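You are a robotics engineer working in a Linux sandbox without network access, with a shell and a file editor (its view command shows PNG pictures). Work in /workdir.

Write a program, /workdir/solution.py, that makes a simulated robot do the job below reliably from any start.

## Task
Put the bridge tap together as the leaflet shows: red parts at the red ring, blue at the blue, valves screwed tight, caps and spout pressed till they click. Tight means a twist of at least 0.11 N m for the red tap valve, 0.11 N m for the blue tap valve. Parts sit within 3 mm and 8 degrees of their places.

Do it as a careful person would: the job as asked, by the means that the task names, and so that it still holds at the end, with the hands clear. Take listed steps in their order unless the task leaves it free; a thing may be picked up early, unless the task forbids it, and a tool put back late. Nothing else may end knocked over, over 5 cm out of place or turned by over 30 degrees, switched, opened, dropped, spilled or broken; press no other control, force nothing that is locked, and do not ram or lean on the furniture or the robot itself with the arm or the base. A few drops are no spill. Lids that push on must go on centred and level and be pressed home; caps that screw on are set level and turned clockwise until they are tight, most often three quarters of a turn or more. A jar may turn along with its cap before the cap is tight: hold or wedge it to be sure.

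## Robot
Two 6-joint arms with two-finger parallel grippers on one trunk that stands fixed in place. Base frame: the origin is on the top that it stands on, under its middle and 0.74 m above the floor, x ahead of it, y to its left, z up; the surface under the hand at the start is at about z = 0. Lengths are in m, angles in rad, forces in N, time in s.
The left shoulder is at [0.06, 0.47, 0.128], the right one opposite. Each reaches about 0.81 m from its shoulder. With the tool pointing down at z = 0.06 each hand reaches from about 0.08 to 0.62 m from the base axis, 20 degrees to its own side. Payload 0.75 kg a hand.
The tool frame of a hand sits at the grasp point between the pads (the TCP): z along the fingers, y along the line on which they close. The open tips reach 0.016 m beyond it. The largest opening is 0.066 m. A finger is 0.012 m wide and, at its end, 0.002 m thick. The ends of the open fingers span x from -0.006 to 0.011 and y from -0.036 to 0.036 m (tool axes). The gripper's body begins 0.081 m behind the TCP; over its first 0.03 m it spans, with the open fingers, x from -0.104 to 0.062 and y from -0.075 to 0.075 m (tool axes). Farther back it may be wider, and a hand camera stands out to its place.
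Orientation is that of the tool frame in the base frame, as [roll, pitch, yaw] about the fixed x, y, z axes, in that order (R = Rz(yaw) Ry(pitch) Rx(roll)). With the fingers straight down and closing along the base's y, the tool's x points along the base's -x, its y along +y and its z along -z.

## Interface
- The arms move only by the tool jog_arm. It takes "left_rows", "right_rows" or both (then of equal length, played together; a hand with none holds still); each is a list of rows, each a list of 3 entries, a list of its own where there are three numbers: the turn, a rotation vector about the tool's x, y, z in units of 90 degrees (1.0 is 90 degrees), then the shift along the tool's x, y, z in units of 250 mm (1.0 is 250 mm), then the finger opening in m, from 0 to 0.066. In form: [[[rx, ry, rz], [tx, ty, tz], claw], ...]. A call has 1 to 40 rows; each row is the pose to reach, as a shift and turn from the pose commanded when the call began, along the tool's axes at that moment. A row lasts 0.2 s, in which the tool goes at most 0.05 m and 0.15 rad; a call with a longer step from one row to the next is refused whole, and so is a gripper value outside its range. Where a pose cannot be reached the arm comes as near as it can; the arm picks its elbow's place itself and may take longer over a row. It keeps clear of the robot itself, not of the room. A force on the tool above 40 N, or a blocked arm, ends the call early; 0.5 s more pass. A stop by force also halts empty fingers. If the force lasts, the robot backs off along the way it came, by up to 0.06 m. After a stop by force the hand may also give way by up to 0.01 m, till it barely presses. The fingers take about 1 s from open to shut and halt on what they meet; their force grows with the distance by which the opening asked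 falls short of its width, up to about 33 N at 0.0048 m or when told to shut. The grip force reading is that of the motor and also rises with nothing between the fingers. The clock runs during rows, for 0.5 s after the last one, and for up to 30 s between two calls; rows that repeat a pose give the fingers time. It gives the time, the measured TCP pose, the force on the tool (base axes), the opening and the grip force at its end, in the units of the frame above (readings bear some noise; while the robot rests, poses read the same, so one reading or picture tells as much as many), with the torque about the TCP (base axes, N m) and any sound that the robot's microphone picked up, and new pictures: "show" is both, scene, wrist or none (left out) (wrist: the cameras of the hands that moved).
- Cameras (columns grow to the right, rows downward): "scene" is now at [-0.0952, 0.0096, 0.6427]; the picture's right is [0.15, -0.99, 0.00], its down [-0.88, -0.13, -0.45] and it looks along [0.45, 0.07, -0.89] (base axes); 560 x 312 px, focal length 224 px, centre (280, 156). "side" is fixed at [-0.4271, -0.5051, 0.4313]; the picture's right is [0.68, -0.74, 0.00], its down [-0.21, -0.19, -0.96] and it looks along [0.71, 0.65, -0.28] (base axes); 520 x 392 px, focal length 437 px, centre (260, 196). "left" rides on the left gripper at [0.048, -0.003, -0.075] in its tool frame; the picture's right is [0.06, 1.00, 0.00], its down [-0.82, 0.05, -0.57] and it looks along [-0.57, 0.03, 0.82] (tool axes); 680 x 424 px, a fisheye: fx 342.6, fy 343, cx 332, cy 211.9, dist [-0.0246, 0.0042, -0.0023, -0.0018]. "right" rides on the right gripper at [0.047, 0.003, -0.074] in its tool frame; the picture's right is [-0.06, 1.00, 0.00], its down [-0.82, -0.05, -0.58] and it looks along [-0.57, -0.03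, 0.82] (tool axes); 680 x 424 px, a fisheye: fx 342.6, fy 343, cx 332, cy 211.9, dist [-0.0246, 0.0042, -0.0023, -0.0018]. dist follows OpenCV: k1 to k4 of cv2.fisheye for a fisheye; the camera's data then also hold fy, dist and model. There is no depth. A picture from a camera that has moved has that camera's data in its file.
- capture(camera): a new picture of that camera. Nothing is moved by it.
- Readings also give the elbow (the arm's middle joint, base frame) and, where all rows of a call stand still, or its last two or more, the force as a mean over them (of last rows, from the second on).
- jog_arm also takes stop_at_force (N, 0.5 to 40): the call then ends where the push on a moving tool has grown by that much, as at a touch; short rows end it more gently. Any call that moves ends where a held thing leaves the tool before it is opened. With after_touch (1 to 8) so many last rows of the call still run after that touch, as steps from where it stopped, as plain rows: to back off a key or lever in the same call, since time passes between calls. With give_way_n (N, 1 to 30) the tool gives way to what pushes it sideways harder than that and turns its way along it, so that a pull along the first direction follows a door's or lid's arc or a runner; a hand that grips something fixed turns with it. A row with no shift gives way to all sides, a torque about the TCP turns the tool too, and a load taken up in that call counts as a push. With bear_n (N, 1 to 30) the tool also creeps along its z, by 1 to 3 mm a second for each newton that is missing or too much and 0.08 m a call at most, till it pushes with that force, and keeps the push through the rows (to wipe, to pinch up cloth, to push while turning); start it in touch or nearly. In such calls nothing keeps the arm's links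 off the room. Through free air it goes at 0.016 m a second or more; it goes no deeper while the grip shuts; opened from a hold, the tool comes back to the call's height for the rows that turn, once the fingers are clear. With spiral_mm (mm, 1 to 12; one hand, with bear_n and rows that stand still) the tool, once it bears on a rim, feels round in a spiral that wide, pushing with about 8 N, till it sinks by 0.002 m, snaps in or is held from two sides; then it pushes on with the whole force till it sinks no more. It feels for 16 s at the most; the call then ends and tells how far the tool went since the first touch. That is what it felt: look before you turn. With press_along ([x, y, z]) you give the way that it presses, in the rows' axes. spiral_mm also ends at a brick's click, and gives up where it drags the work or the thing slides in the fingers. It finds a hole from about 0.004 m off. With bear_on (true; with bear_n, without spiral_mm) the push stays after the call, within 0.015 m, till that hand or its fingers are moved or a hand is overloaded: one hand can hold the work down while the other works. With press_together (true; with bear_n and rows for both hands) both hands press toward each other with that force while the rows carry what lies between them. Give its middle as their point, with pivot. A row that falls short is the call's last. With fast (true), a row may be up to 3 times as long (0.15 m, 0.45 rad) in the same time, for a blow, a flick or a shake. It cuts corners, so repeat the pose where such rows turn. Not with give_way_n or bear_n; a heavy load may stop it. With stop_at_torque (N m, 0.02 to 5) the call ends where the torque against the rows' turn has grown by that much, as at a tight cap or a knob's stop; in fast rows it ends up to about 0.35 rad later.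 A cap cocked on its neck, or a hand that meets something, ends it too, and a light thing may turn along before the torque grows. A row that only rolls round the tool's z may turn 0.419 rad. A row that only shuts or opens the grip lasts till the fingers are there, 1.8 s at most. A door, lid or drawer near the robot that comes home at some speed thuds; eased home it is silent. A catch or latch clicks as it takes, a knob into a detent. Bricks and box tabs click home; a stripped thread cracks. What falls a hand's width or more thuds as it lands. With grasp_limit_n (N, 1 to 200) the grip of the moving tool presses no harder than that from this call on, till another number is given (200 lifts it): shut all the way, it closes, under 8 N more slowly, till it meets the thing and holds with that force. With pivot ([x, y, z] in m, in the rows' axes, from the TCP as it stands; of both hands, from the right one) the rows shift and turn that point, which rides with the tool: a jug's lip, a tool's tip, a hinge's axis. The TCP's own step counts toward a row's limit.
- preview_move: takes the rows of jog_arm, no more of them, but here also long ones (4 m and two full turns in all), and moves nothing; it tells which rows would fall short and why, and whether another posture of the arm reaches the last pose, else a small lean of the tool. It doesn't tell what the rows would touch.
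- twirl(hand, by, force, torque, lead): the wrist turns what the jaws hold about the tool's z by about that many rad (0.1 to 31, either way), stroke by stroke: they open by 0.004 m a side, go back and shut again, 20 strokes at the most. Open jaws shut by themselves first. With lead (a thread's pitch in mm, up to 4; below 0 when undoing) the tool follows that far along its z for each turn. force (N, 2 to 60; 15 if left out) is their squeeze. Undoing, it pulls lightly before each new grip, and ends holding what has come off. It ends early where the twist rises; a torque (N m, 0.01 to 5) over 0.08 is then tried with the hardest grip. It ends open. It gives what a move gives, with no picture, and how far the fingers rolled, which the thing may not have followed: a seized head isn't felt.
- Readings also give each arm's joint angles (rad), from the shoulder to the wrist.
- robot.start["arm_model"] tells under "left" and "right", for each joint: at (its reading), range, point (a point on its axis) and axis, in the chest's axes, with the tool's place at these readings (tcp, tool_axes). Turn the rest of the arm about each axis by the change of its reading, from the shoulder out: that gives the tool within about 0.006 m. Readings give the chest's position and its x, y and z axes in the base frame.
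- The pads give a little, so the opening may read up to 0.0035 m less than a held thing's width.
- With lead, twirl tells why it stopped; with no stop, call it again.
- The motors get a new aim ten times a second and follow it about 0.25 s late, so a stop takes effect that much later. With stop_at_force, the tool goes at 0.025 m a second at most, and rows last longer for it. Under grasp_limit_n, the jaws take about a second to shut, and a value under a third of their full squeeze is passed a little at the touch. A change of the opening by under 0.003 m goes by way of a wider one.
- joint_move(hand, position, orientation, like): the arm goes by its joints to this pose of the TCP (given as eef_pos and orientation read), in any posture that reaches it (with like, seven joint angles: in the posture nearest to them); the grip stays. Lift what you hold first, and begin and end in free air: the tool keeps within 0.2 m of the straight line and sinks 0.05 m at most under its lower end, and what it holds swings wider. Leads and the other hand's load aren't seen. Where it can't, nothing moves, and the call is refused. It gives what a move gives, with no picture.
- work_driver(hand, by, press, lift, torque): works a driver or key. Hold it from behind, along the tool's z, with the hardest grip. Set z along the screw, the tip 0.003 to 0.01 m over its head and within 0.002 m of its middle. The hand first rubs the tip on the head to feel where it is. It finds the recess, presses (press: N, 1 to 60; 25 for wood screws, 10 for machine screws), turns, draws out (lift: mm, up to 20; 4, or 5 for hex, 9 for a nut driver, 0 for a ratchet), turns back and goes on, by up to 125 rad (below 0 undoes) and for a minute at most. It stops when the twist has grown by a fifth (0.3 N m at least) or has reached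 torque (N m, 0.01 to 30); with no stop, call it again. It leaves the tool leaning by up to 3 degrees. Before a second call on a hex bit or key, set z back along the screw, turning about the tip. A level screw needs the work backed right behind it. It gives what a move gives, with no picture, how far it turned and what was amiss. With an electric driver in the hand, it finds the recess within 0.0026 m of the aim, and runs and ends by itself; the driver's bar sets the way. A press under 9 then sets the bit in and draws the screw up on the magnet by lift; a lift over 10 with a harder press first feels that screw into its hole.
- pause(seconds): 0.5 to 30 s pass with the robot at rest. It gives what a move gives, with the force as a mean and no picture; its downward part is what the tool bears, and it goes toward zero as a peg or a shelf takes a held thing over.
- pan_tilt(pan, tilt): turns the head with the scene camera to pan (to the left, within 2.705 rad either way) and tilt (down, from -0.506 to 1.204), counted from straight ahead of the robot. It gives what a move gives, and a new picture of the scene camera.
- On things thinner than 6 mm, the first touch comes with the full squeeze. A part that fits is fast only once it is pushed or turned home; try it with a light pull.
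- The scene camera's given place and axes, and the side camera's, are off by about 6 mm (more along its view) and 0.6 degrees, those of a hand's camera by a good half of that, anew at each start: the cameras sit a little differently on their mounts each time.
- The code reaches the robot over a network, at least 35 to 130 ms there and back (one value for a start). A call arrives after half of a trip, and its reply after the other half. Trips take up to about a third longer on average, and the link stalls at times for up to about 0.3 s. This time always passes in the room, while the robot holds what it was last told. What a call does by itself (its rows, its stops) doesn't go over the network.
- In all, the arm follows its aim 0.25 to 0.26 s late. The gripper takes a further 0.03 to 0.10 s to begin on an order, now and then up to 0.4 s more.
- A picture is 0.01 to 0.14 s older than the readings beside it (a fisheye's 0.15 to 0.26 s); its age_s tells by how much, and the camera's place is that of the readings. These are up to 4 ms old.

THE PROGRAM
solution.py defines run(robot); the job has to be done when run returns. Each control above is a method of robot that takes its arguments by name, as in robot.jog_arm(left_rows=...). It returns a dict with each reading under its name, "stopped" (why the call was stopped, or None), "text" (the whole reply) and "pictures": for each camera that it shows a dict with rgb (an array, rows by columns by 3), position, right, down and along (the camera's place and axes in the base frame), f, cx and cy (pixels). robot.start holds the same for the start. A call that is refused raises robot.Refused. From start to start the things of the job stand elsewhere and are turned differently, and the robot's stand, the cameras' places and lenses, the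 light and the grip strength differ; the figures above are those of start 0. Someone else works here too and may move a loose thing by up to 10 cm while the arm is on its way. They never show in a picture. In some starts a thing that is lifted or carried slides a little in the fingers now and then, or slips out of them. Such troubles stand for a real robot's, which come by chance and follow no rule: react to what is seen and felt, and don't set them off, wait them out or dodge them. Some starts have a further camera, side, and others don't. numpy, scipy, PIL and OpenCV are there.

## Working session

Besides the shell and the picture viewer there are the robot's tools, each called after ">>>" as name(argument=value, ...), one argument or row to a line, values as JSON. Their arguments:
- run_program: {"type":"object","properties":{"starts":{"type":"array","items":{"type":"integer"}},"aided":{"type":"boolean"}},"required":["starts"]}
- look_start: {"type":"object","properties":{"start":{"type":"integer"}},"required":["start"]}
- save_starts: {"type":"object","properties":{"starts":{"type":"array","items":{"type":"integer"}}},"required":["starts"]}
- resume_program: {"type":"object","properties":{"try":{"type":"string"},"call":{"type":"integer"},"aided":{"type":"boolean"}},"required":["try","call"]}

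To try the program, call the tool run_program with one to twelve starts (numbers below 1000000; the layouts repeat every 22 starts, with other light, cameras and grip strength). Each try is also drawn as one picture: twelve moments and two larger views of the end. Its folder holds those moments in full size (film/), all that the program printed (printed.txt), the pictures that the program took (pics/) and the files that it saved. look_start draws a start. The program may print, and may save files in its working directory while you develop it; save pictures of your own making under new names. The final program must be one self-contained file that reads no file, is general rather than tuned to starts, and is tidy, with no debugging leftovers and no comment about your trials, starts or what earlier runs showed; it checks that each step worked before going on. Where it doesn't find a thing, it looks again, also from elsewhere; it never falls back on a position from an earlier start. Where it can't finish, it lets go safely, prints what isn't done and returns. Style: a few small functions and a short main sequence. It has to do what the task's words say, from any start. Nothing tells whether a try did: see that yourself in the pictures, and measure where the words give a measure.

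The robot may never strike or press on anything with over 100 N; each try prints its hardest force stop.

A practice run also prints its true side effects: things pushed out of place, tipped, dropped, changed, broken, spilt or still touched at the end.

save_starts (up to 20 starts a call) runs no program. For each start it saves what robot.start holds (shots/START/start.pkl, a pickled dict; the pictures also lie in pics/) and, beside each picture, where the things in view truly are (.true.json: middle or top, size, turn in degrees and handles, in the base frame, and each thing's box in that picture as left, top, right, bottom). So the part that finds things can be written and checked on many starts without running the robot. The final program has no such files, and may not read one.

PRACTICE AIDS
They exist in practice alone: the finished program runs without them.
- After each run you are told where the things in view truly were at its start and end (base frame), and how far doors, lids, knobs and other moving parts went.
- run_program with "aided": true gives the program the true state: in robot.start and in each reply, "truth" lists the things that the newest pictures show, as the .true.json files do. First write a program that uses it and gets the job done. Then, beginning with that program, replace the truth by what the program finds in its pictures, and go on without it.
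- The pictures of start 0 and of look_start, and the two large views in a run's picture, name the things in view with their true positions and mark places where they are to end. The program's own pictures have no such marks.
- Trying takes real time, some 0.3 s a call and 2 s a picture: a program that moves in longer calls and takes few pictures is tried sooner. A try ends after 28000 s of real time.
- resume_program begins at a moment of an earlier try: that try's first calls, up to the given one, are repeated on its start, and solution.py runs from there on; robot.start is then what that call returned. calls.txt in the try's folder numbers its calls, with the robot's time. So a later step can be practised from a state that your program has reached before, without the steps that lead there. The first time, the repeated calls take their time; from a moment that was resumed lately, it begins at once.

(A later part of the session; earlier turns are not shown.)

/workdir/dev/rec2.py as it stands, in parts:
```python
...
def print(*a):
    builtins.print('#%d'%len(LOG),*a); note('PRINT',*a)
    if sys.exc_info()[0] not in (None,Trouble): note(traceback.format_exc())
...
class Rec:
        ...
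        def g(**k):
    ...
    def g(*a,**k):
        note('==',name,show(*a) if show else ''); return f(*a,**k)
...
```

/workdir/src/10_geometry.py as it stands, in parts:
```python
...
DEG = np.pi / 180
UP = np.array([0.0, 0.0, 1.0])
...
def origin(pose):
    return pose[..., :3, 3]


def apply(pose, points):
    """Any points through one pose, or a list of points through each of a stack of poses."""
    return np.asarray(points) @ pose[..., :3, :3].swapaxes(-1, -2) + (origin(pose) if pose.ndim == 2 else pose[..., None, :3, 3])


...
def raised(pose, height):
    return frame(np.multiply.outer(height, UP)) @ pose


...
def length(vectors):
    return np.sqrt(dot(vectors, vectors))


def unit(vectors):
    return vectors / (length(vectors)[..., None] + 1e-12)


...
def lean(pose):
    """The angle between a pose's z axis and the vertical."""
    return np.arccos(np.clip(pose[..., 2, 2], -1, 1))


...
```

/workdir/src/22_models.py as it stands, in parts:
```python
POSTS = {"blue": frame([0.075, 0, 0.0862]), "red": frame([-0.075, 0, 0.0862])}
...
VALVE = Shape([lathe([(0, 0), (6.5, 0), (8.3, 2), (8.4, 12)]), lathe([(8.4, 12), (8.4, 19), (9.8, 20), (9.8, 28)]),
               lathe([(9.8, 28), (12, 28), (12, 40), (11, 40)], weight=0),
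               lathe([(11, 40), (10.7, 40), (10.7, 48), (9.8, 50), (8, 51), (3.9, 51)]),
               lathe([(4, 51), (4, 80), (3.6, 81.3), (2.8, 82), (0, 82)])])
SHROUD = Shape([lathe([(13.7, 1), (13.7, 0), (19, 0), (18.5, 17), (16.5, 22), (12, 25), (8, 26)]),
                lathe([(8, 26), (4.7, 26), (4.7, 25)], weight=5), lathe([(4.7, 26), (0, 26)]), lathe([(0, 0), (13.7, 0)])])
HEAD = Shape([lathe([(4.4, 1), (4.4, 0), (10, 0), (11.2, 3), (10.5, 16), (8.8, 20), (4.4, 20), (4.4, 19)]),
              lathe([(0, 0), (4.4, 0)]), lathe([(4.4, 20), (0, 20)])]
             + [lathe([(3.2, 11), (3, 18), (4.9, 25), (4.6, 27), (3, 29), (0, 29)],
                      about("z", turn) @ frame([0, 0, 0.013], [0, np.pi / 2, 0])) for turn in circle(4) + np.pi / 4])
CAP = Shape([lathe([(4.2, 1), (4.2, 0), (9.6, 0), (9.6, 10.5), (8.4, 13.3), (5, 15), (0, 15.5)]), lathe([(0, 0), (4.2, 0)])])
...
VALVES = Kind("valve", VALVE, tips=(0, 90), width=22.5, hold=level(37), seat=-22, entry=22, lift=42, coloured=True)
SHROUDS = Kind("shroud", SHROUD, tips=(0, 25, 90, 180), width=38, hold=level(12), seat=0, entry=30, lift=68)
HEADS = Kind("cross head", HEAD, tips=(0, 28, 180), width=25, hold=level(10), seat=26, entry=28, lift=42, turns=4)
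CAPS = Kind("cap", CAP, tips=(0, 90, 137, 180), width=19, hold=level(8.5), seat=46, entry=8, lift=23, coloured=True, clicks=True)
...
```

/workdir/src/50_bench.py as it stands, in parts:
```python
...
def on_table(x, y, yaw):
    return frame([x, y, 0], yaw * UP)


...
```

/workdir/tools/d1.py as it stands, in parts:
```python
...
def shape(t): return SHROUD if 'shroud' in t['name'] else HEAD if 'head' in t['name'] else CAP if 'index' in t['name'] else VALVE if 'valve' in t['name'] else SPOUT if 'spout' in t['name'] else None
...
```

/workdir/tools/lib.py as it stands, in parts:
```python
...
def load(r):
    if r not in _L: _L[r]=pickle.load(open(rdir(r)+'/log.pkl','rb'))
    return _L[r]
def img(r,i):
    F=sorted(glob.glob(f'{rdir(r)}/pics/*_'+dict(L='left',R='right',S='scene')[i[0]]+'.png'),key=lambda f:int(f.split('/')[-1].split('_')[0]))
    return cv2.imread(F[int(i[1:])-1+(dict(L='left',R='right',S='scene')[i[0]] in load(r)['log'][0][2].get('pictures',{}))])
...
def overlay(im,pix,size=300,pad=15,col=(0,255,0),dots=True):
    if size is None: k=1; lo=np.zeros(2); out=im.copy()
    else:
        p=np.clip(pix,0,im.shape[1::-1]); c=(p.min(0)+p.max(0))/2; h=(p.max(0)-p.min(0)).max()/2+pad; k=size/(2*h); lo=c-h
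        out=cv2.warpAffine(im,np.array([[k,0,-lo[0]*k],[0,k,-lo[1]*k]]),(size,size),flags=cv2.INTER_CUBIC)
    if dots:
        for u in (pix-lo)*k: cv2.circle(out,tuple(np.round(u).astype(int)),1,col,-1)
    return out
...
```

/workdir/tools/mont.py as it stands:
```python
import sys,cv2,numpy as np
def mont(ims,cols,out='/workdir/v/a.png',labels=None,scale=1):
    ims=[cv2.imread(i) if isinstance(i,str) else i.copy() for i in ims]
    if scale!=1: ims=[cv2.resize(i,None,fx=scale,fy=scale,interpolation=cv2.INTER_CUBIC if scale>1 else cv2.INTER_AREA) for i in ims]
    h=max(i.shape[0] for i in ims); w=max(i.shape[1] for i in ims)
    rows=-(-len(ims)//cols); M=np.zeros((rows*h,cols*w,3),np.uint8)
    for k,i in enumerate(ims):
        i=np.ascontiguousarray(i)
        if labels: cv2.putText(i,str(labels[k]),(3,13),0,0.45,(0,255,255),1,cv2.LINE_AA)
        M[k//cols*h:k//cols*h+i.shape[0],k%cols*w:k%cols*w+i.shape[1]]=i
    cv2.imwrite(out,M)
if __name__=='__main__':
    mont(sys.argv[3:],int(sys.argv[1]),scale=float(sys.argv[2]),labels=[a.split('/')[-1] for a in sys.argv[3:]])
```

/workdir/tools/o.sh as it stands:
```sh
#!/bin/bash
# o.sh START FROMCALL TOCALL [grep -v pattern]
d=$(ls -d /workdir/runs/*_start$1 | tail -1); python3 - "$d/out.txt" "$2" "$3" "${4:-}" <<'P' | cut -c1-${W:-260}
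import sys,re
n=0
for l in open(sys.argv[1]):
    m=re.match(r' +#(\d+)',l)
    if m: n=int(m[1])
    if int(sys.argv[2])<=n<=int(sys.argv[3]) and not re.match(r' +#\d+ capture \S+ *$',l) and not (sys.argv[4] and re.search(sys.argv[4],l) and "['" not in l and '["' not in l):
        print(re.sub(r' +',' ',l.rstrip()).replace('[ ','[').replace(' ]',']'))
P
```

>>> run_program(
  starts=[90,92,93,94,95,104],
  aided=true,
)

```text
start 90: the program ran to its end; ended at 1169 s after 523 calls; force stops 0; side effects: none; picture: runs/029_start90/film.png
truly, at the start (base frame, m): bridge tap body middle [0.278, -0.064, 0.047], turned -24.0 degrees; valve shroud middle [0.387, 0.389, 0.022], turned -14.0 degrees; cross head middle [0.195, 0.296, 0.019], turned 119.0 degrees; valve shroud middle [0.22, 0.383, 0.022], turned 16.0 degrees; cross head middle [0.558, 0.324, 0.01], turned -26.0 degrees; red tap valve middle [0.473, 0.216, 0.05], turned 40.0 degrees; red index cap middle [0.256, -0.309, 0.017], turned -169.0 degrees; blue tap valve middle [0.425, 0.128, 0.041], turned 41.0 degrees; blue index cap middle [0.331, -0.239, 0.017], turned 148.0 degrees; swan neck spout middle [0.367, -0.375, 0.102], turned -90.0 degrees; bridge tap parts board middle [0.325, 0.275, 0.021], turned -90.0 degrees; bridge tap parts board middle [0.325, -0.335, 0.05], turned -90.0 degrees; bridge tap leaflet middle [0.606, -0.061, 0.133], turned -84.0 degrees
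truly, at the end (base frame, m): bridge tap body middle [0.276, -0.068, 0.047], turned -25.0 degrees; valve shroud middle [0.208, -0.038, 0.099], turned -24.0 degrees; cross head middle [0.344, -0.1, 0.122], turned -26.0 degrees; valve shroud middle [0.344, -0.101, 0.099], turned 97.0 degrees; cross head middle [0.209, -0.037, 0.122], turned -114.0 degrees; red tap valve middle [0.208, -0.037, 0.099], turned -1.0 degrees; red index cap middle [0.208, -0.037, 0.14], turned -166.0 degrees; blue tap valve middle [0.344, -0.1, 0.099], turned 33.0 degrees; blue index cap middle [0.344, -0.1, 0.14], turned 138.0 degrees; swan neck spout middle [0.253, -0.117, 0.157], turned -25.0 degrees; bridge tap parts board middle [0.325, -0.335, 0.05], turned -90.0 degrees; bridge tap parts board middle [0.325, 0.275, 0.021], turned -90.0 degrees; brown spares box left lid wing middle [0.439, -0.709, 0.002], turned to 0.0 degrees (shut 90.0, open 0.0); brown spares box tuck flap middle [0.56, -0.618, 0.002], turned to -0.0 degrees (shut 90.0, open 0.0)
truly, parts that move: brown spares box left lid wing turns from 90 (shut) to 0 (open) degrees: 0 at the start, 0 to 0 on the way, 0 at the end; brown spares box tuck flap turns from 90 (shut) to 0 (open) degrees: -0 at the start, -0 to -0 on the way, -0 at the end; brown spares box lid turns from 90 (shut) to 0 (open) degrees: -0 at the start, -0 to -0 on the way, -0 at the end
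#524 The tap is together.

start 92: the program ran to its end; ended at 1310 s after 655 calls; force stops 0; side effects: none; picture: runs/029_start92/film.png
truly, at the start (base frame, m): bridge tap body middle [0.275, -0.027, 0.047], turned -140.0 degrees; valve shroud middle [0.347, 0.3, 0.022], turned 61.0 degrees; cross head middle [0.514, 0.408, 0.01], turned 90.0 degrees; valve shroud middle [0.34, 0.187, 0.022], turned -15.0 degrees; cross head middle [0.163, 0.266, 0.014], turned -65.0 degrees; red tap valve middle [0.45, 0.255, 0.05], turned 88.0 degrees; red index cap middle [0.262, -0.218, 0.017], turned -66.0 degrees; blue tap valve middle [0.504, 0.214, 0.041], turned 36.0 degrees; blue index cap middle [0.36, -0.306, 0.017], turned 68.0 degrees; swan neck spout middle [0.338, -0.372, 0.102], turned -86.0 degrees; bridge tap parts board middle [0.325, 0.275, 0.021], turned -90.0 degrees; bridge tap leaflet middle [0.614, -0.061, 0.133], turned -81.0 degrees; bridge tap parts board middle [0.294, -0.334, 0.05], turned -86.0 degrees
truly, at the end (base frame, m): bridge tap body middle [0.273, -0.023, 0.047], turned -138.0 degrees; valve shroud middle [0.329, 0.027, 0.099], turned 27.0 degrees; cross head middle [0.216, -0.073, 0.122], turned 42.0 degrees; valve shroud middle [0.216, -0.074, 0.099], turned -48.0 degrees; cross head middle [0.329, 0.027, 0.122], turned 41.0 degrees; red tap valve middle [0.329, 0.027, 0.099], turned 56.0 degrees; red index cap middle [0.329, 0.027, 0.14], turned -113.0 degrees; blue tap valve middle [0.217, -0.073, 0.099], turned -31.0 degrees; blue index cap middle [0.217, -0.073, 0.14], turned 8.0 degrees; swan neck spout middle [0.238, 0.018, 0.157], turned -140.0 degrees; bridge tap parts board middle [0.294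, -0.334, 0.05], turned -87.0 degrees; bridge tap parts board middle [0.325, 0.275, 0.021], turned -90.0 degrees; brown spares box left lid wing middle [0.439, -0.709, 0.002], turned to 0.0 degrees (shut 90.0, open 0.0); brown spares box tuck flap middle [0.56, -0.618, 0.002], turned to -0.0 degrees (shut 90.0, open 0.0); brown spares box lid middle [0.56, -0.711, 0.002], turned to -0.0 degrees (shut 90.0, open 0.0)
truly, parts that move: brown spares box left lid wing turns from 90 (shut) to 0 (open) degrees: 0 at the start, 0 to 0 on the way, 0 at the end; brown spares box tuck flap turns from 90 (shut) to 0 (open) degrees: -0 at the start, -0 to -0 on the way, -0 at the end; brown spares box lid turns from 90 (shut) to 0 (open) degrees: -0 at the start, -0 to -0 on the way, -0 at the end
#656 The tap is together.

start 93: the program ran to its end; ended at 1047 s after 465 calls; force stops 0; side effects: none; picture: runs/029_start93/film.png
truly, at the start (base frame, m): bridge tap body middle [0.256, -0.034, 0.047], turned -94.0 degrees; valve shroud middle [0.332, 0.195, 0.022], turned 139.0 degrees; cross head middle [0.318, 0.396, 0.019], turned -94.0 degrees; valve shroud middle [0.236, 0.358, 0.022], turned 162.0 degrees; cross head middle [0.236, 0.16, 0.019], turned 71.0 degrees; red tap valve middle [0.497, 0.277, 0.041], turned 138.0 degrees; red index cap middle [0.208, -0.213, 0.017], turned -41.0 degrees; blue tap valve middle [0.442, 0.105, 0.041], turned 167.0 degrees; blue index cap middle [0.437, -0.159, 0.008], turned 86.0 degrees; swan neck spout middle [0.329, -0.394, 0.102], turned -98.0 degrees; bridge tap parts board middle [0.325, 0.275, 0.021], turned -90.0 degrees; bridge tap leaflet middle [0.596, -0.037, 0.133], turned -87.0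 degrees; bridge tap parts board middle [0.293, -0.348, 0.05], turned -98.0 degrees
truly, at the end (base frame, m): bridge tap body middle [0.255, -0.035, 0.047], turned -94.0 degrees; valve shroud middle [0.25, -0.11, 0.099], turned -137.0 degrees; cross head middle [0.249, -0.11, 0.122], turned -93.0 degrees; valve shroud middle [0.261, 0.039, 0.099], turned 170.0 degrees; cross head middle [0.261, 0.039, 0.122], turned 86.0 degrees; red tap valve middle [0.261, 0.04, 0.099], turned 151.0 degrees; red index cap middle [0.261, 0.04, 0.14], turned -30.0 degrees; blue tap valve middle [0.25, -0.11, 0.099], turned 100.0 degrees; blue index cap middle [0.25, -0.11, 0.14], turned 65.0 degrees; swan neck spout middle [0.202, -0.032, 0.157], turned -93.0 degrees; bridge tap parts board middle [0.293, -0.348, 0.05], turned -98.0 degrees; bridge tap parts board middle [0.325, 0.275, 0.021], turned -90.0 degrees; brown spares box left lid wing middle [0.439, -0.709, 0.002], turned to 0.0 degrees (shut 90.0, open 0.0); brown spares box tuck flap middle [0.56, -0.618, 0.002], turned to -0.0 degrees (shut 90.0, open 0.0)
truly, parts that move: brown spares box left lid wing turns from 90 (shut) to 0 (open) degrees: 0 at the start, 0 to 0 on the way, 0 at the end; brown spares box tuck flap turns from 90 (shut) to 0 (open) degrees: -0 at the start, -0 to -0 on the way, -0 at the end; brown spares box lid turns from 90 (shut) to 0 (open) degrees: -0 at the start, -0 to -0 on the way, -0 at the end; brown spares box left back ear turns from 90 (shut) to 0 (open) degrees: 0 at the start, 0 to 0 on the way, 0 at the end
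#466 The tap is together.

start 94: the program ran to its end; ended at 2265 s after 900 calls; force stops 0; side effects: none; picture: runs/029_start94/film.png
truly, at the start (base frame, m): bridge tap body middle [0.285, -0.012, 0.047], turned -93.0 degrees; valve shroud middle [0.443, 0.097, 0.013], turned 113.0 degrees; cross head middle [0.195, 0.269, 0.019], turned -68.0 degrees; valve shroud middle [0.104, 0.119, 0.013], turned 103.0 degrees; cross head middle [0.366, 0.447, 0.014], turned -129.0 degrees; red tap valve middle [0.379, 0.354, 0.054], turned -88.0 degrees; red index cap middle [0.267, -0.35, 0.017], turned 161.0 degrees; blue tap valve middle [0.434, 0.322, 0.05], turned -33.0 degrees; blue index cap middle [0.43, -0.307, 0.017], turned 5.0 degrees; swan neck spout middle [0.324, -0.399, 0.102], turned -97.0 degrees; bridge tap parts board middle [0.301, 0.306, 0.021], turned -88.0 degrees; bridge tap leaflet middle [0.599, -0.103, 0.133], turned -92.0 degrees; bridge tap parts board middle [0.287, -0.355, 0.05], turned -97.0 degrees
truly, at the end (base frame, m): bridge tap body middle [0.285, -0.013, 0.047], turned -93.0 degrees; valve shroud middle [0.443, 0.097, 0.013], turned 113.0 degrees; cross head middle [0.195, 0.269, 0.019], turned -68.0 degrees; valve shroud middle [0.104, 0.119, 0.013], turned 103.0 degrees; cross head middle [0.366, 0.447, 0.014], turned -129.0 degrees; red tap valve middle [0.379, 0.354, 0.054], turned -88.0 degrees; red index cap middle [0.267, -0.35, 0.017], turned 161.0 degrees; blue tap valve middle [0.281, -0.088, 0.099], turned -94.0 degrees; blue index cap middle [0.43, -0.307, 0.017], turned 5.0 degrees; swan neck spout middle [0.324, -0.399, 0.102], turned -97.0 degrees; bridge tap parts board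 middle [0.301, 0.306, 0.021], turned -88.0 degrees; bridge tap parts board middle [0.287, -0.355, 0.05], turned -97.0 degrees; brown spares box left lid wing middle [0.439, -0.709, 0.002], turned to 0.0 degrees (shut 90.0, open 0.0); bridge tap leaflet middle [0.599, -0.103, 0.133], turned -92.0 degrees; brown spares box tuck flap middle [0.56, -0.618, 0.002], turned to -0.0 degrees (shut 90.0, open 0.0)
truly, parts that move: brown spares box left lid wing turns from 90 (shut) to 0 (open) degrees: 0 at the start, 0 to 0 on the way, 0 at the end; brown spares box tuck flap turns from 90 (shut) to 0 (open) degrees: -0 at the start, -0 to -0 on the way, -0 at the end; brown spares box lid turns from 90 (shut) to 0 (open) degrees: -0 at the start, -0 to -0 on the way, -0 at the end
#261 Trouble: the left hand does not get where it should.
#376 Trouble: no loose valve is in sight.
#465 Trouble: the left hand does not get where it should.
#595 Trouble: no loose valve is in sight.
#721 Trouble: no loose valve is in sight.
#847 Trouble: no loose valve is in sight.
}, **options)
                 ~~~~~~~~~~~~~~~~~~^^^^^^^^^^^^^^^^^^^^^^^^^^^^^^^^^^^^^^^^^^
  File "solution.py", line 1510, in g
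    if len(LOG)>MAXCALLS: raise KeyboardInterrupt('too many calls')
                          ^^^^^^^^^^^^^^^^^^^^^^^^^^^^^^^^^^^^^^^^^
KeyboardInterrupt: too many calls

start 95: the program ran to its end; ended at 1050 s after 490 calls; force stops 0; side effects: none; picture: runs/029_start95/film.png
truly, at the start (base frame, m): bridge tap body middle [0.213, 0.03, 0.047], turned 117.0 degrees; valve shroud middle [0.221, 0.482, 0.013], turned -63.0 degrees; cross head middle [0.293, 0.392, 0.019], turned -153.0 degrees; valve shroud middle [0.086, 0.282, 0.013], turned -162.0 degrees; cross head middle [0.505, 0.342, 0.01], turned 80.0 degrees; red tap valve middle [0.377, 0.429, 0.05], turned 36.0 degrees; red index cap middle [0.196, -0.354, 0.017], turned 122.0 degrees; blue tap valve middle [0.369, 0.259, 0.053], turned -14.0 degrees; blue index cap middle [0.352, -0.296, 0.017], turned 10.0 degrees; swan neck spout middle [0.339, -0.341, 0.102], turned -79.0 degrees; bridge tap parts board middle [0.325, 0.325, 0.021], turned -90.0 degrees; bridge tap parts board middle [0.29, -0.31, 0.05], turned -79.0 degrees; bridge tap leaflet middle [0.618, -0.026, 0.133], turned -95.0 degrees
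truly, at the end (base frame, m): bridge tap body middle [0.213, 0.031, 0.047], turned 117.0 degrees; valve shroud middle [0.246, -0.036, 0.099], turned 25.0 degrees; cross head middle [0.178, 0.097, 0.122], turned -153.0 degrees; valve shroud middle [0.179, 0.097, 0.099], turned -165.0 degrees; cross head middle [0.246, -0.036, 0.122], turned 26.0 degrees; red tap valve middle [0.247, -0.036, 0.099], turned 27.0 degrees; red index cap middle [0.247, -0.036, 0.14], turned -119.0 degrees; blue tap valve middle [0.178, 0.098, 0.099], turned -35.0 degrees; blue index cap middle [0.178, 0.098, 0.14], turned 158.0 degrees; swan neck spout middle [0.26, 0.056, 0.157], turned 117.0 degrees; bridge tap parts board middle [0.325, 0.325, 0.021], turned -90.0 degrees; bridge tap parts board middle [0.29, -0.31, 0.05], turned -79.0 degrees; brown spares box left lid wing middle [0.439, -0.659, 0.002], turned to 0.0 degrees (shut 90.0, open 0.0); brown spares box tuck flap middle [0.56, -0.568, 0.002], turned to -0.0 degrees (shut 90.0, open 0.0); brown spares box left back ear middle [0.425, -0.758, 0.002], turned to 0.0 degrees (shut 90.0, open 0.0); brown spares box lid middle [0.56, -0.661, 0.002], turned to -0.0 degrees (shut 90.0, open 0.0)
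truly, parts that move: brown spares box left lid wing turns from 90 (shut) to 0 (open) degrees: 0 at the start, 0 to 0 on the way, 0 at the end; brown spares box tuck flap turns from 90 (shut) to 0 (open) degrees: -0 at the start, -0 to -0 on the way, -0 at the end; brown spares box left back ear turns from 90 (shut) to 0 (open) degrees: 0 at the start, 0 to 0 on the way, 0 at the end; brown spares box lid turns from 90 (shut) to 0 (open) degrees: -0 at the start, -0 to -0 on the way, -0 at the end
#491 The tap is together.

start 104: the program ran to its end; ended at 1358 s after 627 calls; force stops 0; side effects: none; picture: runs/029_start104/film.png
truly, at the start (base frame, m): bridge tap body middle [0.231, -0.033, 0.047], turned -10.0 degrees; valve shroud middle [0.326, 0.264, 0.022], turned -2.0 degrees; cross head middle [0.486, 0.267, 0.014], turned -130.0 degrees; valve shroud middle [0.157, 0.262, 0.018], turned 174.0 degrees; cross head middle [0.063, 0.279, 0.01], turned 27.0 degrees; red tap valve middle [0.313, 0.341, 0.05], turned 23.0 degrees; red index cap middle [0.197, -0.315, 0.017], turned -127.0 degrees; blue tap valve middle [0.405, 0.172, 0.053], turned -76.0 degrees; blue index cap middle [0.361, -0.288, 0.017], turned -145.0 degrees; swan neck spout middle [0.359, -0.403, 0.102], turned -92.0 degrees; bridge tap parts board middle [0.319, -0.362, 0.05], turned -92.0 degrees; bridge tap parts board middle [0.325, 0.275, 0.021], turned -90.0 degrees; bridge tap leaflet middle [0.613, -0.045, 0.133], turned -97.0 degrees
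truly, at the end (base frame, m): bridge tap body middle [0.23, -0.04, 0.047], turned -10.0 degrees; valve shroud middle [0.304, -0.055, 0.099], turned -41.0 degrees; cross head middle [0.156, -0.027, 0.122], turned 170.0 degrees; valve shroud middle [0.157, -0.026, 0.099], turned -138.0 degrees; cross head middle [0.304, -0.054, 0.122], turned 170.0 degrees; red tap valve middle [0.156, -0.027, 0.099], turned -42.0 degrees; red index cap middle [0.156, -0.027, 0.14], turned -148.0 degrees; blue tap valve middle [0.303, -0.054, 0.099], turned -38.0 degrees; blue index cap middle [0.303, -0.054, 0.14], turned -6.0 degrees; swan neck spout middle [0.22, -0.093, 0.157], turned -10.0 degrees; bridge tap parts board middle [0.319, -0.362, 0.05], turned -92.0 degrees; bridge tap parts board middle [0.325, 0.275, 0.021], turned -90.0 degrees; brown spares box left lid wing middle [0.439, -0.709, 0.002], turned to 0.0 degrees (shut 90.0, open 0.0); brown spares box tuck flap middle [0.56, -0.618, 0.002], turned to -0.0 degrees (shut 90.0, open 0.0)
truly, parts that move: brown spares box left lid wing turns from 90 (shut) to 0 (open) degrees: 0 at the start, 0 to 0 on the way, 0 at the end; brown spares box tuck flap turns from 90 (shut) to 0 (open) degrees: -0 at the start, -0 to -0 on the way, -0 at the end; brown spares box lid turns from 90 (shut) to 0 (open) degrees: -0 at the start, -0 to -0 on the way, -0 at the end
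#504 Trouble: the fingers did not close well on the cap.
#628 The tap is together.
```

```bash
cd /workdir/tools; python3 sm.py 029 | cut -c1-700; grep -E 'RECOG.* red ' ../runs/029_start94/out.txt | cut -c1-230 | head -5;  grep -E "\['" ../runs/029_start94/out.txt | sed 's/  */ /g' | cut -c1-330 | head -4
```

```text
## 029_start104
 | bva@6 SURVEYeeeeeeeeTpsm | rva@161 Tpsm | bsh@247 Tppm | rsh@289 Tppppppppppppppm | bhe@421 Tppm | rhe@459 Tppm | bca@497 T <fingers did not close well on the ca> SURVEYe | bca@511 Tpm | rca@534 Tpm | msp@558 Tpwwpwwwm | bhe@618 m | rhe@622 m <The tap is together.>  <cpu 193> 
## 029_start90
 | bva@6 SURVEYeeeeeeeeTpsm | rva@156 Tpsm | bsh@239 Tpm | rsh@271 Tpm | bhe@302 TDOWNeeTpm | rhe@360 Tppm | bca@401 Tpm | rca@426 Tpm | msp@450 Tpwwpwpwwm | bhe@514 m | rhe@518 m <The tap is together.>  <cpu 155> 
## 029_start92
 | bva@6 SURVEYeeeeeeeeTpsm | rva@145 Tpsm | bsh@227 Tpm | rsh@257 Tpm | bhe@288 Tpppm | rhe@340 Tpm | bca@369 Tpm | rca@394 Tppppppppppppppppppm | msp@597 Tpwwwwm | bhe@646 m | rhe@650 m <The tap is together.>  <cpu 148> 
## 029_start93
 | bva@6 SURVEYeeeeeeeeTpsm | rva@153 Tpsm | bsh@224 Tpm | rsh@253 Tpm | bhe@282 TDOWNeTpm | rhe@334 Tpm | bca@364 Tpm | rca@389 Tpm | msp@413 Tpwwwm | bhe@456 m | rhe@460 m <The tap is together.>  <cpu 142> 
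## 029_start94
 | bva@6 SURVEYeeeeeeeeeeeTppsm | rva@172 SURVEYAROUNDeeeeee{#256 out of reach}{#258 out of reach}{#260 out of reach} <left hand does not get where it shou> SURVEY | rva@263 SURVEYAROUNDeeeeeeeeeeeee <Trouble: no loose valve is in sight.> SURVEY | rva@377 SURVEYAROUNDeeeeee{#460 out of reach}{#462 out of reach}{#464 out of reach} <left hand does not get where it shou> SURVEY | rva@467 SURVEYAROUNDeeeeeeeeeeeeeeee <Trouble: no loose valve is in sight.> SURVEY | rva@596 SURVEYAROUNDeeeeeeeeeeeeeeee <Trouble: no loose valve is in sight.> SURVEY | rva@722 SURVEYAROUNDeeeeeeeeeeeeeeee <Trouble: no loose valve is in sight.> SURVEY | rva@848 SURVEYAROUND <cpu 413> 
## 029_start95
 | bva@6 SURVEYeeeeeeeeTpsm | rva@151 Tpsm | bsh@222 Tpm | rsh@253 Tpm | bhe@284 Tpm | rhe@313 Tppppm | bca@376 Tpm | rca@402 Tppm | msp@438 Tpwwwm | bhe@481 m | rhe@485 m <The tap is together.>  <cpu 133> 
   RECOG R8 R9 red h18 cap [ 261.9 -354.7   10.3] lean 0.0@100 yaw 0.4 q0.43 TRUE d[-5.1 -4.7  1. ] yaw 161.0 tilt 0 z 0.009 |CAP 1 q0.44 e3469 |CAP 1 q0.43 e3307 |CAP 88 q0.51 e2915 |CAP 86 q0.38 e1715
   RECOG L20 L21 red h68 cap [381.2 350.   54.4] lean 0.0@112 yaw -0.8 q0.58 TRUE d[-48.8 656.9  45.2] yaw 5.0 tilt 0 z 0.009 |CAP 0 q0.60 e2783 |CAP 0 q0.58 e2665 |VALVE 0 q0.44 e2553 |VALVE 0 q0.43 e2491
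   RECOG R130 R131 red h190 cap [ 598.8 -142.4  184.1] lean 88.0@-47 yaw -57.3 q0.23 TRUE d[174.  158.9 167.3] yaw 5.0 tilt 0 z 0.009 |CAP 87 q0.23 e21 |VALVE 1 q0.18 e16 |VALVE 90 q0.27 e13 |CAP 1 q0.32 e11
   RECOG R156 R157 red h178 cap [ 612.8 -181.1  166.2] lean 0.0@98 yaw 0.1 q0.29 TRUE d[182.9 125.9 157. ] yaw 5.0 tilt 0 z 0.009 |CAP 0 q0.26 e17 |CAP 87 q0.26 e16 |CAP 90 q0.33 e15 |CAP 0 q0.30 e13
 #164 t425 r 16 {'stop_at_torque': 0.154} [281.3 -91.8 106.3] lag [ 0.3 -0.3 -2.5] F [0.2 1. 1. ] Tz -0.06 w21.1 ['stopped in row 4 (right hand): the torque grew by the amount asked; the commanded pose is now the measured one']
 #165 t426 r 10 {'stop_at_torque': 0.198} [281.3 -91.9 106.4] lag [ 0. -0.1 0.1] F [ 0.2 1.8 -0.7] Tz 0.04 w21.1 ['stopped in row 5 (right hand): the torque grew by the amount asked; the commanded pose is now the measured one']
```

```bash
cd /workdir/tools; export OMP_NUM_THREADS=1; cat peck.py | head -40; W=170 ./o.sh 92 395 428 'see_body'
```

```text
from lib import *
import re
T=open(rdir(sys.argv[1])+'/out.txt').read().split('\n')
for l in T:
    if l.startswith('PECK'):
        n=[float(x) for x in re.findall(r'-?\d+\.\d*',l)]
        print(l[5:9],'%5.1f %5.1f %4.1f | %5.1f %5.1f %5.1f F%.0f'%(*n[:6],n[8]),l[l.rindex('['):][:200])
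    elif l.startswith(('PUSH','REL','HELD','Trace','==')) or 'fit ' in l and 'body' not in l or 'truth' in l: print(re.sub(r' +',' ',l)[:200])
 #395 t871 r 26 [288.8 -235.3 72.8] lag [3.1 -0.1 0.9] F [9. 4.7 -1.5] Tz 0.07 w36.7
 fit take_hold CAP R21 q0.65 [260.7 -207.8 7.9] lean 0.0@160 yaw -0.8 chg [-5. 6.9 0.2] [-0. -0. -0.1] TRUE d[-0.3 10.2 -1.3] yaw -66.0 tilt 0 z 0.009
 #397 t873 r 5 [274.2 -219.4 50.] lag [2.2 -0. -0.4] F [1.3 0.1 3.8] Tz 0.05 w36.7
 #398 t875 r 6 [264.9 -211.5 29.7] lag [1.7 -1.1 1.] F [1.9 0. 8.1] Tz 0.18 w36.8
 #399 t876 r 1 [263.8 -211.2 29.6] lag [0.5 -0.7 0.8] F [-0.2 -1.6 8.9] Tz 0.08 w17.4
 #400 t878 r 7 [264.5 -210. 51.4] lag [1.4 0.4 -0.4] F [-0.3 0. -8.3] Tz -0.15 w17.4
 fit look_at_load CAP R22 q0.77 [262. -205.6 30.4] lean 0.5@-134 yaw -0.7 chg [-1.3 -0.1 -0.3] [-0. -0.2 0.1] TRUE d[-1. 10.3 0.2] yaw -65.0 tilt 0 z 0.031
 fit look_at_load CAP R22 q0.78 [261.8 -205.5 30.3] lean 0.5@-12 yaw -1.2 chg [-1.4 -0.2 -0.2] [-0.4 -0.6 0.9] TRUE d[-1. 10.4 0.1] yaw -65.0 tilt 0 z 0.031
== thread_on
== sight
 #402 t883 r 18 [330.8 46.2 173.6] lag [2. -0.4 -2.4] F [-9.4 -14.9 -4.8] Tz 0.02 w17.4
 fit look_at_load CAP R23 q0.68 [332.2 51.5 152.6] lean 0.1@170 yaw -48.9 chg [0. -0.1 0.1] [-0. -0.1 0.] TRUE d[-4.8 11.4 -0.6] yaw -113.0 tilt 0 z 0.153
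 fit look_at_load CAP R23 q0.66 [332.2 51.4 152.9] lean 1.5@-82 yaw -49.0 chg [0.2 -0.2 -0.4] [-0.3 -1.5 0.3] TRUE d[-4.8 11.1 -0.3] yaw -113.0 tilt 0 z 0.153
 #404 t885 r 4 [325.4 28.5 173.8] lag [2.2 -1.1 -1.6] F [10.1 17.2 2.] Tz 0.02 w17.4
 #405 t887 r 4 [325.7 28. 170.1] lag [2.5 -1.6 -3.3] F [10.1 16.2 2.3] Tz 0.06 w17.4
 #406 t888 r 4 [325.6 28.2 169.] lag [2.4 -1.3 -0.3] F [2.3 5.2 1.8] Tz 0.07 w17.4
 #407 t890 r 5 [323.8 27.9 164.9] lag [0.5 -1.7 -1.5] F [-5.8 -11.6 -2.3] Tz -0.02 w17.4
 #408 t891 r 4 [324.1 29.2 163.9] lag [0.9 -0.3 0.6] F [1.3 1.7 5.5] Tz 0.03 w17.4
 #409 t893 r 5 [323.9 28.8 159.8] lag [0.7 -0.7 -0.5] F [1.1 1.9 4.5] Tz 0.06 w17.4
 #410 t894 r 4 [324.7 30. 159.5] lag [1.6 0.6 2.2] F [3.2 4.1 8.3] Tz 0.05 w17.4
 #411 t896 r 6 [323.6 29.5 176.] lag [0.4 0.1 -0.4] F [0.9 1. -7.] Tz -0.08 w17.4
== sight
 #412 t898 r 4 [331.6 45.5 174.2] lag [3. -1. -1.8] F [-9.1 -15. -5.1] Tz -0.05 w17.4
 fit look_at_load CAP R24 q0.67 [333. 51. 153.1] lean 0.1@92 yaw -48.8 chg [-0. -0. 0.1] [-0. -0.1 0.] TRUE d[-4. 11.9 -0.2] yaw -113.0 tilt 0 z 0.154
 fit look_at_load CAP R24 q0.66 [332.9 50.9 153.3] lean 1.1@-76 yaw -49.0 chg [0.1 -0.1 -0.3] [-0.3 -1.2 0.3] TRUE d[-4. 11.7 0.1] yaw -113.0 tilt 0 z 0.154
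 #414 t899 r 4 [324.8 29.5 174.1] lag [1.4 -0.5 -1.3] F [10.3 16.7 2.7] Tz 0.03 w17.4
 #415 t901 r 4 [325.1 29. 172.5] lag [2.5 -0.7 -0.9] F [9.7 17.5 2.1] Tz 0.02 w17.4
 #416 t902 r 4 [324.2 29. 168.8] lag [1.7 -0.7 -0.6] F [7.3 11.6 3.1] Tz 0.04 w17.4
 #417 t904 r 5 [322.5 28.7 165.2] lag [-0. -1.1 -1.2] F [4.3 7. 3.8] Tz 0.05 w17.4
 #418 t905 r 4 [322.9 28.6 161.2] lag [0.3 -1.3 -2.2] F [-0.7 -0.5 3.7] Tz 0.05 w17.4
 #419 t907 r 5 [323.2 29.1 159.8] lag [0.6 -0.7 -0.6] F [2.6 1.9 5.1] Tz 0.08 w17.4
 #420 t908 r 4 [323.8 30.2 159.3] lag [1.3 0.5 1.9] F [2.9 6. 8.8] Tz 0.02 w17.4
 #421 t910 r 4 [323.9 30.7 159.6] lag [1.4 1.2 5.2] F [2.4 4.4 9.7] Tz 0.01 w17.4
 #422 t912 r 6 [322.8 29.6 176.] lag [0.2 -0.1 -0.4] F [1.3 0.6 -7.4] Tz -0.02 w17.4
== sight
 #423 t913 r 4 [330.9 45.4 173.9] lag [2.4 -1.1 -2.2] F [-9.4 -16.2 -4.4] Tz -0.06 w17.4
 fit look_at_load CAP R25 q0.69 [332.6 50.6 152.7] lean 0.1@-143 yaw -49.2 chg [-0. 0. 0.] [-0. -0.1 0.] TRUE d[-4.4 11.6 -0.6] yaw -114.0 tilt 0 z 0.154
 fit look_at_load CAP R25 q0.67 [332.5 50.3 153.1] lean 1.0@-75 yaw -49.4 chg [0.2 -0. -0.6] [-0.3 -1. 0.3] TRUE d[-4.5 11.1 -0.2] yaw -114.0 tilt 0 z 0.154
 #425 t915 r 4 [324.6 28.9 174.3] lag [1.4 -0.4 -1.3] F [9.8 18. 2.3] Tz 0.04 w17.4
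 #426 t917 r 4 [324.3 27.9 172.] lag [2.1 -0.9 -1.6] F [10.1 16.4 2.8] Tz 0.04 w17.4
 #427 t918 r 4 [323.7 28. 169.2] lag [1.6 -0.8 -0.4] F [7.2 11.2 3.9] Tz 0.0 w17.4
 #428 t920 r 4 [322.3 28.1 166.1] lag [0.2 -0.8 -0.5] F [5. 6.7 3.2] Tz 0.04 w17.4
```

```bash
cd /workdir/tools; export OMP_NUM_THREADS=1; cat > p2.py <<'E'
from lib import *
# per peck: estimated vs true vector from load to seat at the look; contact point
TN=dict(VALVE='tap valve',SHROUD='shroud',HEAD='head',CAP='index'); KK=dict(VALVE=VALVES,SHROUD=SHROUDS,HEAD=HEADS,CAP=CAPS)
def pecks(r):
    L=load(r); log=L['log']; F=L['fits']; out=[]
    for i,f in enumerate(F):
        if f['label'].startswith('see_body') and F[i-1]['label'].startswith('look_at_load') and F[i-1]['ids']==f['ids'] and F[i+1]['label'].startswith('see_body'):
            loads=[g for g in F if g['ids']==f['ids'] and g['label'].startswith('look_at')]; far=max(loads[1:],key=lambda g:g['q'],default=loads[0]); ld=far if far['q']>1.18*loads[0]['q'] else loads[0]
            name=ld['label'].split()[1]; K=KK[name]; c=L['views'][f['ids'][0]][0]['call']; T=log[c][2].get('truth') or []; h='left' if f['ids'][0][0]=='L' else 'right'
            B=F[i+1]['pose']; mid=apply(ld['pose'],K.shape.middle)
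            tops=[origin(B@raised(p@K.seats[0],K.entry)) for p in POSTS.values()]; j=np.argmin([length(t-mid) for t in tops]); top=tops[j]
            tl=[t for t in T if TN[name] in t['name']]
            tb=[t for o in log[c::-1] for t in o[2].get('truth') or [] if 'body' in t['name']][0]
            tv=[t for t in T if 'tap valve' in t['name'] and length(np.array(t['centre'][:2])-top[:2])<.025]
            if not tl: continue
            tl=min(tl,key=lambda t:length(mid-t['centre']))
            tt=np.array(tv[0]['centre']) if tv and K is not VALVES else origin(on_table(*tb['centre'][:2],tb['yaw']*DEG)@list(POSTS.values())[j])
            n=c+1
            while n+1<len(log) and h+'_rows' in log[n+1][1]: n+=1
            P=np.array([log[k][2][h+'_eef_pos'] for k in range(c-1,n+1) if h+'_eef_pos' in log[k][2]]); move=P-P[0]
            dz=top[2]-ld['pose'][2,3]; k=np.argmax(move[:,2]<max(dz+.001,move[:,2].min()+.001))
            cam=f['cams'][0]; ey=unit(cam[:3,0]*(1,1,0)); ex=np.cross(UP,ey); A=np.array([ex,ey])
            out.append(dict(id=f['ids'][0],call=c,name=name,err=A@((top-mid)-(tt-tl['centre']))*1e3,est=A@(move[k]-(top-mid))*1e3,depth=(move[:,2].min()-dz)*1e3,q=(ld['q'],f['q'],F[i+1]['q']),tilt=180-lean(cam)/DEG,zerr=(mid[2]-tl['centre'][2]-(top[2]-origin(raised(POSTS['red']@K.seats[0],K.entry))[2]))*1e3))
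    return out
if __name__=='__main__':
    for p in pecks(sys.argv[1]):
        if int(sys.argv[2])<=p['call']<=int(sys.argv[3]): print(p['id'],p['name'],'vision err',p['err'].round(1),'z %.1f'%p['zerr'],'est miss',p['est'].round(1),'true',(p['est']+p['err']).round(1),'depth %.0f'%p['depth'],'q %.2f %.2f %.2f'%p['q'])
E
python3 p2.py 92 395 597; python3 p2.py 104 289 421
```

```text
R23 CAP vision err [ 3.4 -1. ] z -1.9 est miss [ 1.1 -0.8] true [ 4.5 -1.9] depth -3 q 0.68 0.34 0.34
R24 CAP vision err [ 3.4 -0.4] z -1.5 est miss [1.8 0.3] true [ 5.2 -0.1] depth -3 q 0.67 0.35 0.36
R25 CAP vision err [ 3.6 -0.8] z -2.0 est miss [2.3 1. ] true [5.9 0.3] depth -3 q 0.69 0.36 0.38
R26 CAP vision err [ 3.4 -1. ] z -2.1 est miss [ 2.1 -1. ] true [ 5.5 -2. ] depth -3 q 0.67 0.37 0.35
R27 CAP vision err [ 2.8 -0.6] z -1.3 est miss [1.5 1.5] true [4.3 1. ] depth -3 q 0.67 0.39 0.37
R28 CAP vision err [ 2.9 -0.9] z -1.9 est miss [ 2.3 -1.2] true [ 5.2 -2.1] depth -3 q 0.67 0.38 0.35
R29 CAP vision err [3. 0.] z -1.8 est miss [2.7 0.1] true [5.7 0.2] depth -3 q 0.63 0.39 0.36
R30 CAP vision err [3.4 0.2] z -1.0 est miss [2.7 0.1] true [6.1 0.3] depth -2 q 0.66 0.35 0.37
R31 CAP vision err [3.  0.3] z -1.8 est miss [ 2.4 -0.4] true [ 5.4 -0.1] depth -3 q 0.66 0.38 0.36
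R32 CAP vision err [3.  0.3] z -1.5 est miss [0.8 2.2] true [3.8 2.5] depth -3 q 0.66 0.35 0.37
R33 CAP vision err [3.2 0. ] z -2.2 est miss [2.  1.7] true [5.3 1.8] depth -3 q 0.68 0.39 0.36
R34 CAP vision err [2.5 0.6] z -1.5 est miss [ 3.6 -0.6] true [ 6.1 -0. ] depth -3 q 0.67 0.35 0.36
R35 CAP vision err [2.9 0.5] z -1.3 est miss [2.5 0.2] true [5.4 0.7] depth -3 q 0.68 0.42 0.38
R36 CAP vision err [2.6 0.5] z -1.5 est miss [3.2 1.4] true [5.8 1.9] depth -2 q 0.74 0.37 0.37
R37 CAP vision err [3.1 0.1] z -1.6 est miss [4.  1.1] true [7.1 1.3] depth -2 q 0.74 0.35 0.36
R38 CAP vision err [2.5 0.2] z -0.7 est miss [3.9 4. ] true [6.4 4.2] depth -2 q 0.73 0.39 0.38
R39 CAP vision err [2.6 0.3] z -0.8 est miss [4.7 0.7] true [7.3 1. ] depth -2 q 0.74 0.39 0.39
R40 CAP vision err [3.  0.5] z -1.7 est miss [-1.6 -0.3] true [1.4 0.1] depth -11 q 0.73 0.35 0.35
L34 SHROUD vision err [-3.7 -0.4] z 5.6 est miss [-2.1 -2.2] true [-5.9 -2.6] depth 5 q 0.44 0.51 0.62
L35 SHROUD vision err [-4.5 -0.1] z 6.2 est miss [-1.4  2. ] true [-5.9  2. ] depth 7 q 0.49 0.51 0.64
L36 SHROUD vision err [-4.6 -1. ] z 6.5 est miss [-0.9  0.1] true [-5.4 -0.8] depth 7 q 0.49 0.48 0.57
L37 SHROUD vision err [-5.  -0.6] z 6.0 est miss [-3.1 -0.9] true [-8.1 -1.5] depth 7 q 0.49 0.51 0.68
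L38 SHROUD vision err [-4.1 -0.8] z 6.6 est miss [-2.7 -0.3] true [-6.8 -1.1] depth 7 q 0.49 0.49 0.60
L39 SHROUD vision err [-4.1 -0.5] z 6.8 est miss [-3.   0.3] true [-7.2 -0.1] depth 7 q 0.48 0.51 0.64
L40 SHROUD vision err [-4.5 -0.9] z 6.7 est miss [ 0.7 -0.1] true [-3.8 -0.9] depth 7 q 0.46 0.49 0.61
L41 SHROUD vision err [-4.7 -0.5] z 7.4 est miss [ 1.  -2.4] true [-3.7 -3. ] depth 7 q 0.50 0.49 0.61
L42 SHROUD vision err [-4.2 -0.8] z 6.7 est miss [-0.3  0.6] true [-4.5 -0.3] depth 8 q 0.45 0.48 0.63
L43 SHROUD vision err [-4.1 -1. ] z 5.6 est miss [-2.5  1.5] true [-6.6  0.4] depth 7 q 0.47 0.49 0.59
L44 SHROUD vision err [-4.1 -0.4] z 7.1 est miss [ 2.4 -1.2] true [-1.6 -1.6] depth 7 q 0.48 0.48 0.61
L45 SHROUD vision err [-4.1 -0. ] z 6.6 est miss [-2.5  1. ] true [-6.6  0.9] depth 7 q 0.46 0.51 0.56
L46 SHROUD vision err [-5.7 -1.2] z 9.0 est miss [-1.6 -2. ] true [-7.4 -3.2] depth 8 q 0.46 0.49 0.64
L47 SHROUD vision err [2.4 0.1] z 0.2 est miss [ 1.  -0.9] true [ 3.4 -0.8] depth -40 q 0.61 0.52 0.52
```

```bash
cd /workdir/tools; export OMP_NUM_THREADS=1; W=80 ./o.sh 92 545 572 'fit'; W=190 ./o.sh 104 289 299 '^ +#|views_of|measure'; grep 'RECOG.*shroud' ../runs/029_start104/out.txt | cut -c1-200; python3 - <<'E'
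from lib import *
ims=[]
for r,i,lab in ((92,'R23','see_body'),(92,'R23','look'),(104,'L34','look'),(104,'L47','look')):
    f=[f for f in load(r)['fits'] if i in f['ids'] and f['label'].startswith(lab)]; f=f[-1] if i!='L34' else f[0]
    ims.append(overlay(img(r,i),f['pix'][0],330))
mont(ims,4,scale=1)
E
```

```text
 #545 t1087 r 4 [323.1 28.5 168.3] lag [1. -0.4 -0.3] F [3.6 7. 0.3] Tz -0.02 w1
 #546 t1088 r 4 [323.3 28.6 167.6] lag [1.3 -0.3 2.] F [3.6 4.1 3.9] Tz 0.02 w17
 #547 t1090 r 5 [321.7 28.2 162.1] lag [-0.4 -0.7 -0.5] F [-2.3 -2.9 0.2] Tz 0.0
 #548 t1092 r 4 [322.2 29. 159.9] lag [0.1 0.1 0.4] F [-1.9 -4. 3.7] Tz 0.03 w17
 #549 t1093 r 5 [322.6 30. 159.8] lag [0.5 1.2 3.2] F [1.2 3. 10.3] Tz 0.07 w17.
 #550 t1095 r 6 [322.1 29.8 174.7] lag [-0. 0.8 -0.8] F [0.2 1.3 -7.] Tz -0.04 w
== sight
 #551 t1096 r 4 [330.1 47.8 172.7] lag [1.6 0.1 -2.7] F [-9.3 -15.8 -4.7] Tz -0.
 #553 t1099 r 4 [324.1 30.9 173.2] lag [1. 0.1 -1.6] F [10.3 17.7 2.7] Tz 0.0 w1
 #554 t1100 r 4 [323.1 28.2 171.2] lag [1.1 -0.4 -1.6] F [10.4 17.2 2.6] Tz 0.01
 #555 t1101 r 4 [322.5 28.3 168.7] lag [0.5 -0.2 -0.1] F [5. 7.9 1.] Tz -0.01 w1
 #556 t1103 r 5 [322.9 28. 167.] lag [0.9 -0.6 1.1] F [5. 5.7 3.8] Tz 0.04 w17.4
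 #557 t1104 r 4 [321.7 27.3 161.6] lag [-0.4 -1.3 -1.2] F [-4.3 -6.4 0.4] Tz -0.
 #558 t1106 r 4 [322.5 28.5 160.] lag [0.5 -0. 0.2] F [2.2 1.8 6.3] Tz 0.03 w17.
 #559 t1107 r 5 [323.2 29.8 159.6] lag [1.3 1.5 2.8] F [4.5 6.7 10.1] Tz 0.05 w1
 #560 t1109 r 6 [322.7 28.5 174.9] lag [0.7 -0. -0.9] F [1.6 1.8 -4.4] Tz -0.01 
== sight
 #561 t1111 r 4 [330.1 47.6 172.2] lag [1.5 -0.2 -3.2] F [-9.1 -14.8 -4.8] Tz -0
 #563 t1113 r 4 [324.2 30.4 172.8] lag [0.7 -0.3 -1.8] F [10.2 17.6 3.9] Tz 0.0 
 #564 t1114 r 4 [323.4 28.5 171.] lag [2.5 -1.4 -1.6] F [10.8 17.2 2.5] Tz 0.05 
 #565 t1116 r 4 [320.7 30.4 168.8] lag [-0.2 0.6 0.1] F [6.7 11.4 3.1] Tz 0.03 w
 #566 t1117 r 5 [320.6 29.9 166.6] lag [-0.3 0.1 1.] F [3.8 7.5 4.8] Tz 0.05 w17
 #567 t1119 r 4 [318.9 28.1 160.3] lag [-2.1 -2. -2.4] F [-4.3 -7.6 0.4] Tz 0.05
 #568 t1120 r 4 [321. 30.2 159.7] lag [0.1 0.4 0.1] F [2.1 5.2 7.4] Tz 0.04 w17.
 #569 t1121 r 4 [321.6 31.4 159.6] lag [0.8 1.8 3.] F [4.7 7. 11.4] Tz 0.06 w17.
 #570 t1123 r 6 [320.2 30.5 173.9] lag [-0.7 0.7 -1.7] F [0.6 1.7 -6.3] Tz -0.05
== sight
 #571 t1125 r 4 [330.1 47.6 172.3] lag [1.6 -0.2 -3.] F [-10.1 -15. -4.8] Tz -0.
== install red shroud @289
 PLAN cost 1.0 left False cpu 2
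== take_hold left shroud [157.5 264.1 7.9] lean 16.0@180 yaw -179.7 grasp z25 az30 tilt10
 fit take_hold SHROUD L32 q0.39 [156.3 263.1 7.8] lean 16.1@-179 yaw -179.3 chg [-1.1 -1.1 -0.2] [0.1 -0.1 0.4] TRUE d[-4.4 1.1 2.2] yaw 174.0 tilt 15 z 0.0
 fit look_at_load SHROUD L33 q0.61 [157. 262.1 75.9] lean 15.9@-179 yaw -178.6 chg [0.6 0. -0.4] [0.2 -0.5 -0.2] TRUE d[-3.6 1.1 4.3] yaw 174.0 tilt 16 z 0.066
 fit look_at_load SHROUD L33 q0.62 [157. 262.1 75.9] lean 15.8@-179 yaw -178.4 chg [0.7 0. -0.4] [0.1 -0.6 -0.5] TRUE d[-3.6 1.1 4.4] yaw 174.0 tilt 16 z 0.066
== thread_on
== sight
 fit look_at_load SHROUD L34 q0.44 [156.3 -39.8 151.1] lean 3.5@82 yaw -130.4 chg [3.5 -0. 1.2] [-0.1 -3.9 0.] TRUE d[7.2 5. 6.1] yaw -137.0 tilt 8 z 0.142
 fit look_at_load SHROUD L34 q0.47 [155. -44.7 147.8] lean 8.5@76 yaw -130.5 chg [0.5 -0.1 5.] [0.5 -8.9 -0.2] TRUE d[6.4 1.2 2.6] yaw -137.0 tilt 8 z 0.142
 fit see_body tap L34 q0.51 [236.7 -38.7 0.9] lean 0.2@153 yaw -10.7 chg [5.7 4.3 0.6] [0.2 0.1 -0.7]
 fit see_body tap L34 q0.62 [236.4 -40. 0.8] lean 0.2@133 yaw -10.7 chg [1. 0.6 -0.1] [0. -0.1 -0.]
   RECOG L10 L11 grey h26 shroud [157.5 264.1   7.9] lean 16.0@180 yaw -179.7 q0.47 TRUE d[-3.2  2.2  2.4] yaw 174.0 tilt 15 z 0.0 |SHROUD 15 q0.47 e726 |SHROUD 15 q0.47 e715 |SHROUD 4 q0.41 e685 |SHR
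   RECOG L12 L13 grey h30 shroud [322.3 271.1   9.6] lean 0.0@4 yaw 0.4 q0.45 TRUE d[-3.6  7.   0.6] yaw -2.0 tilt 0 z 0.009 |SHROUD 1 q0.48 e1581 |SHROUD 1 q0.47 e1556 |SHROUD 2 q0.45 e1454 |SHROUD 1
```

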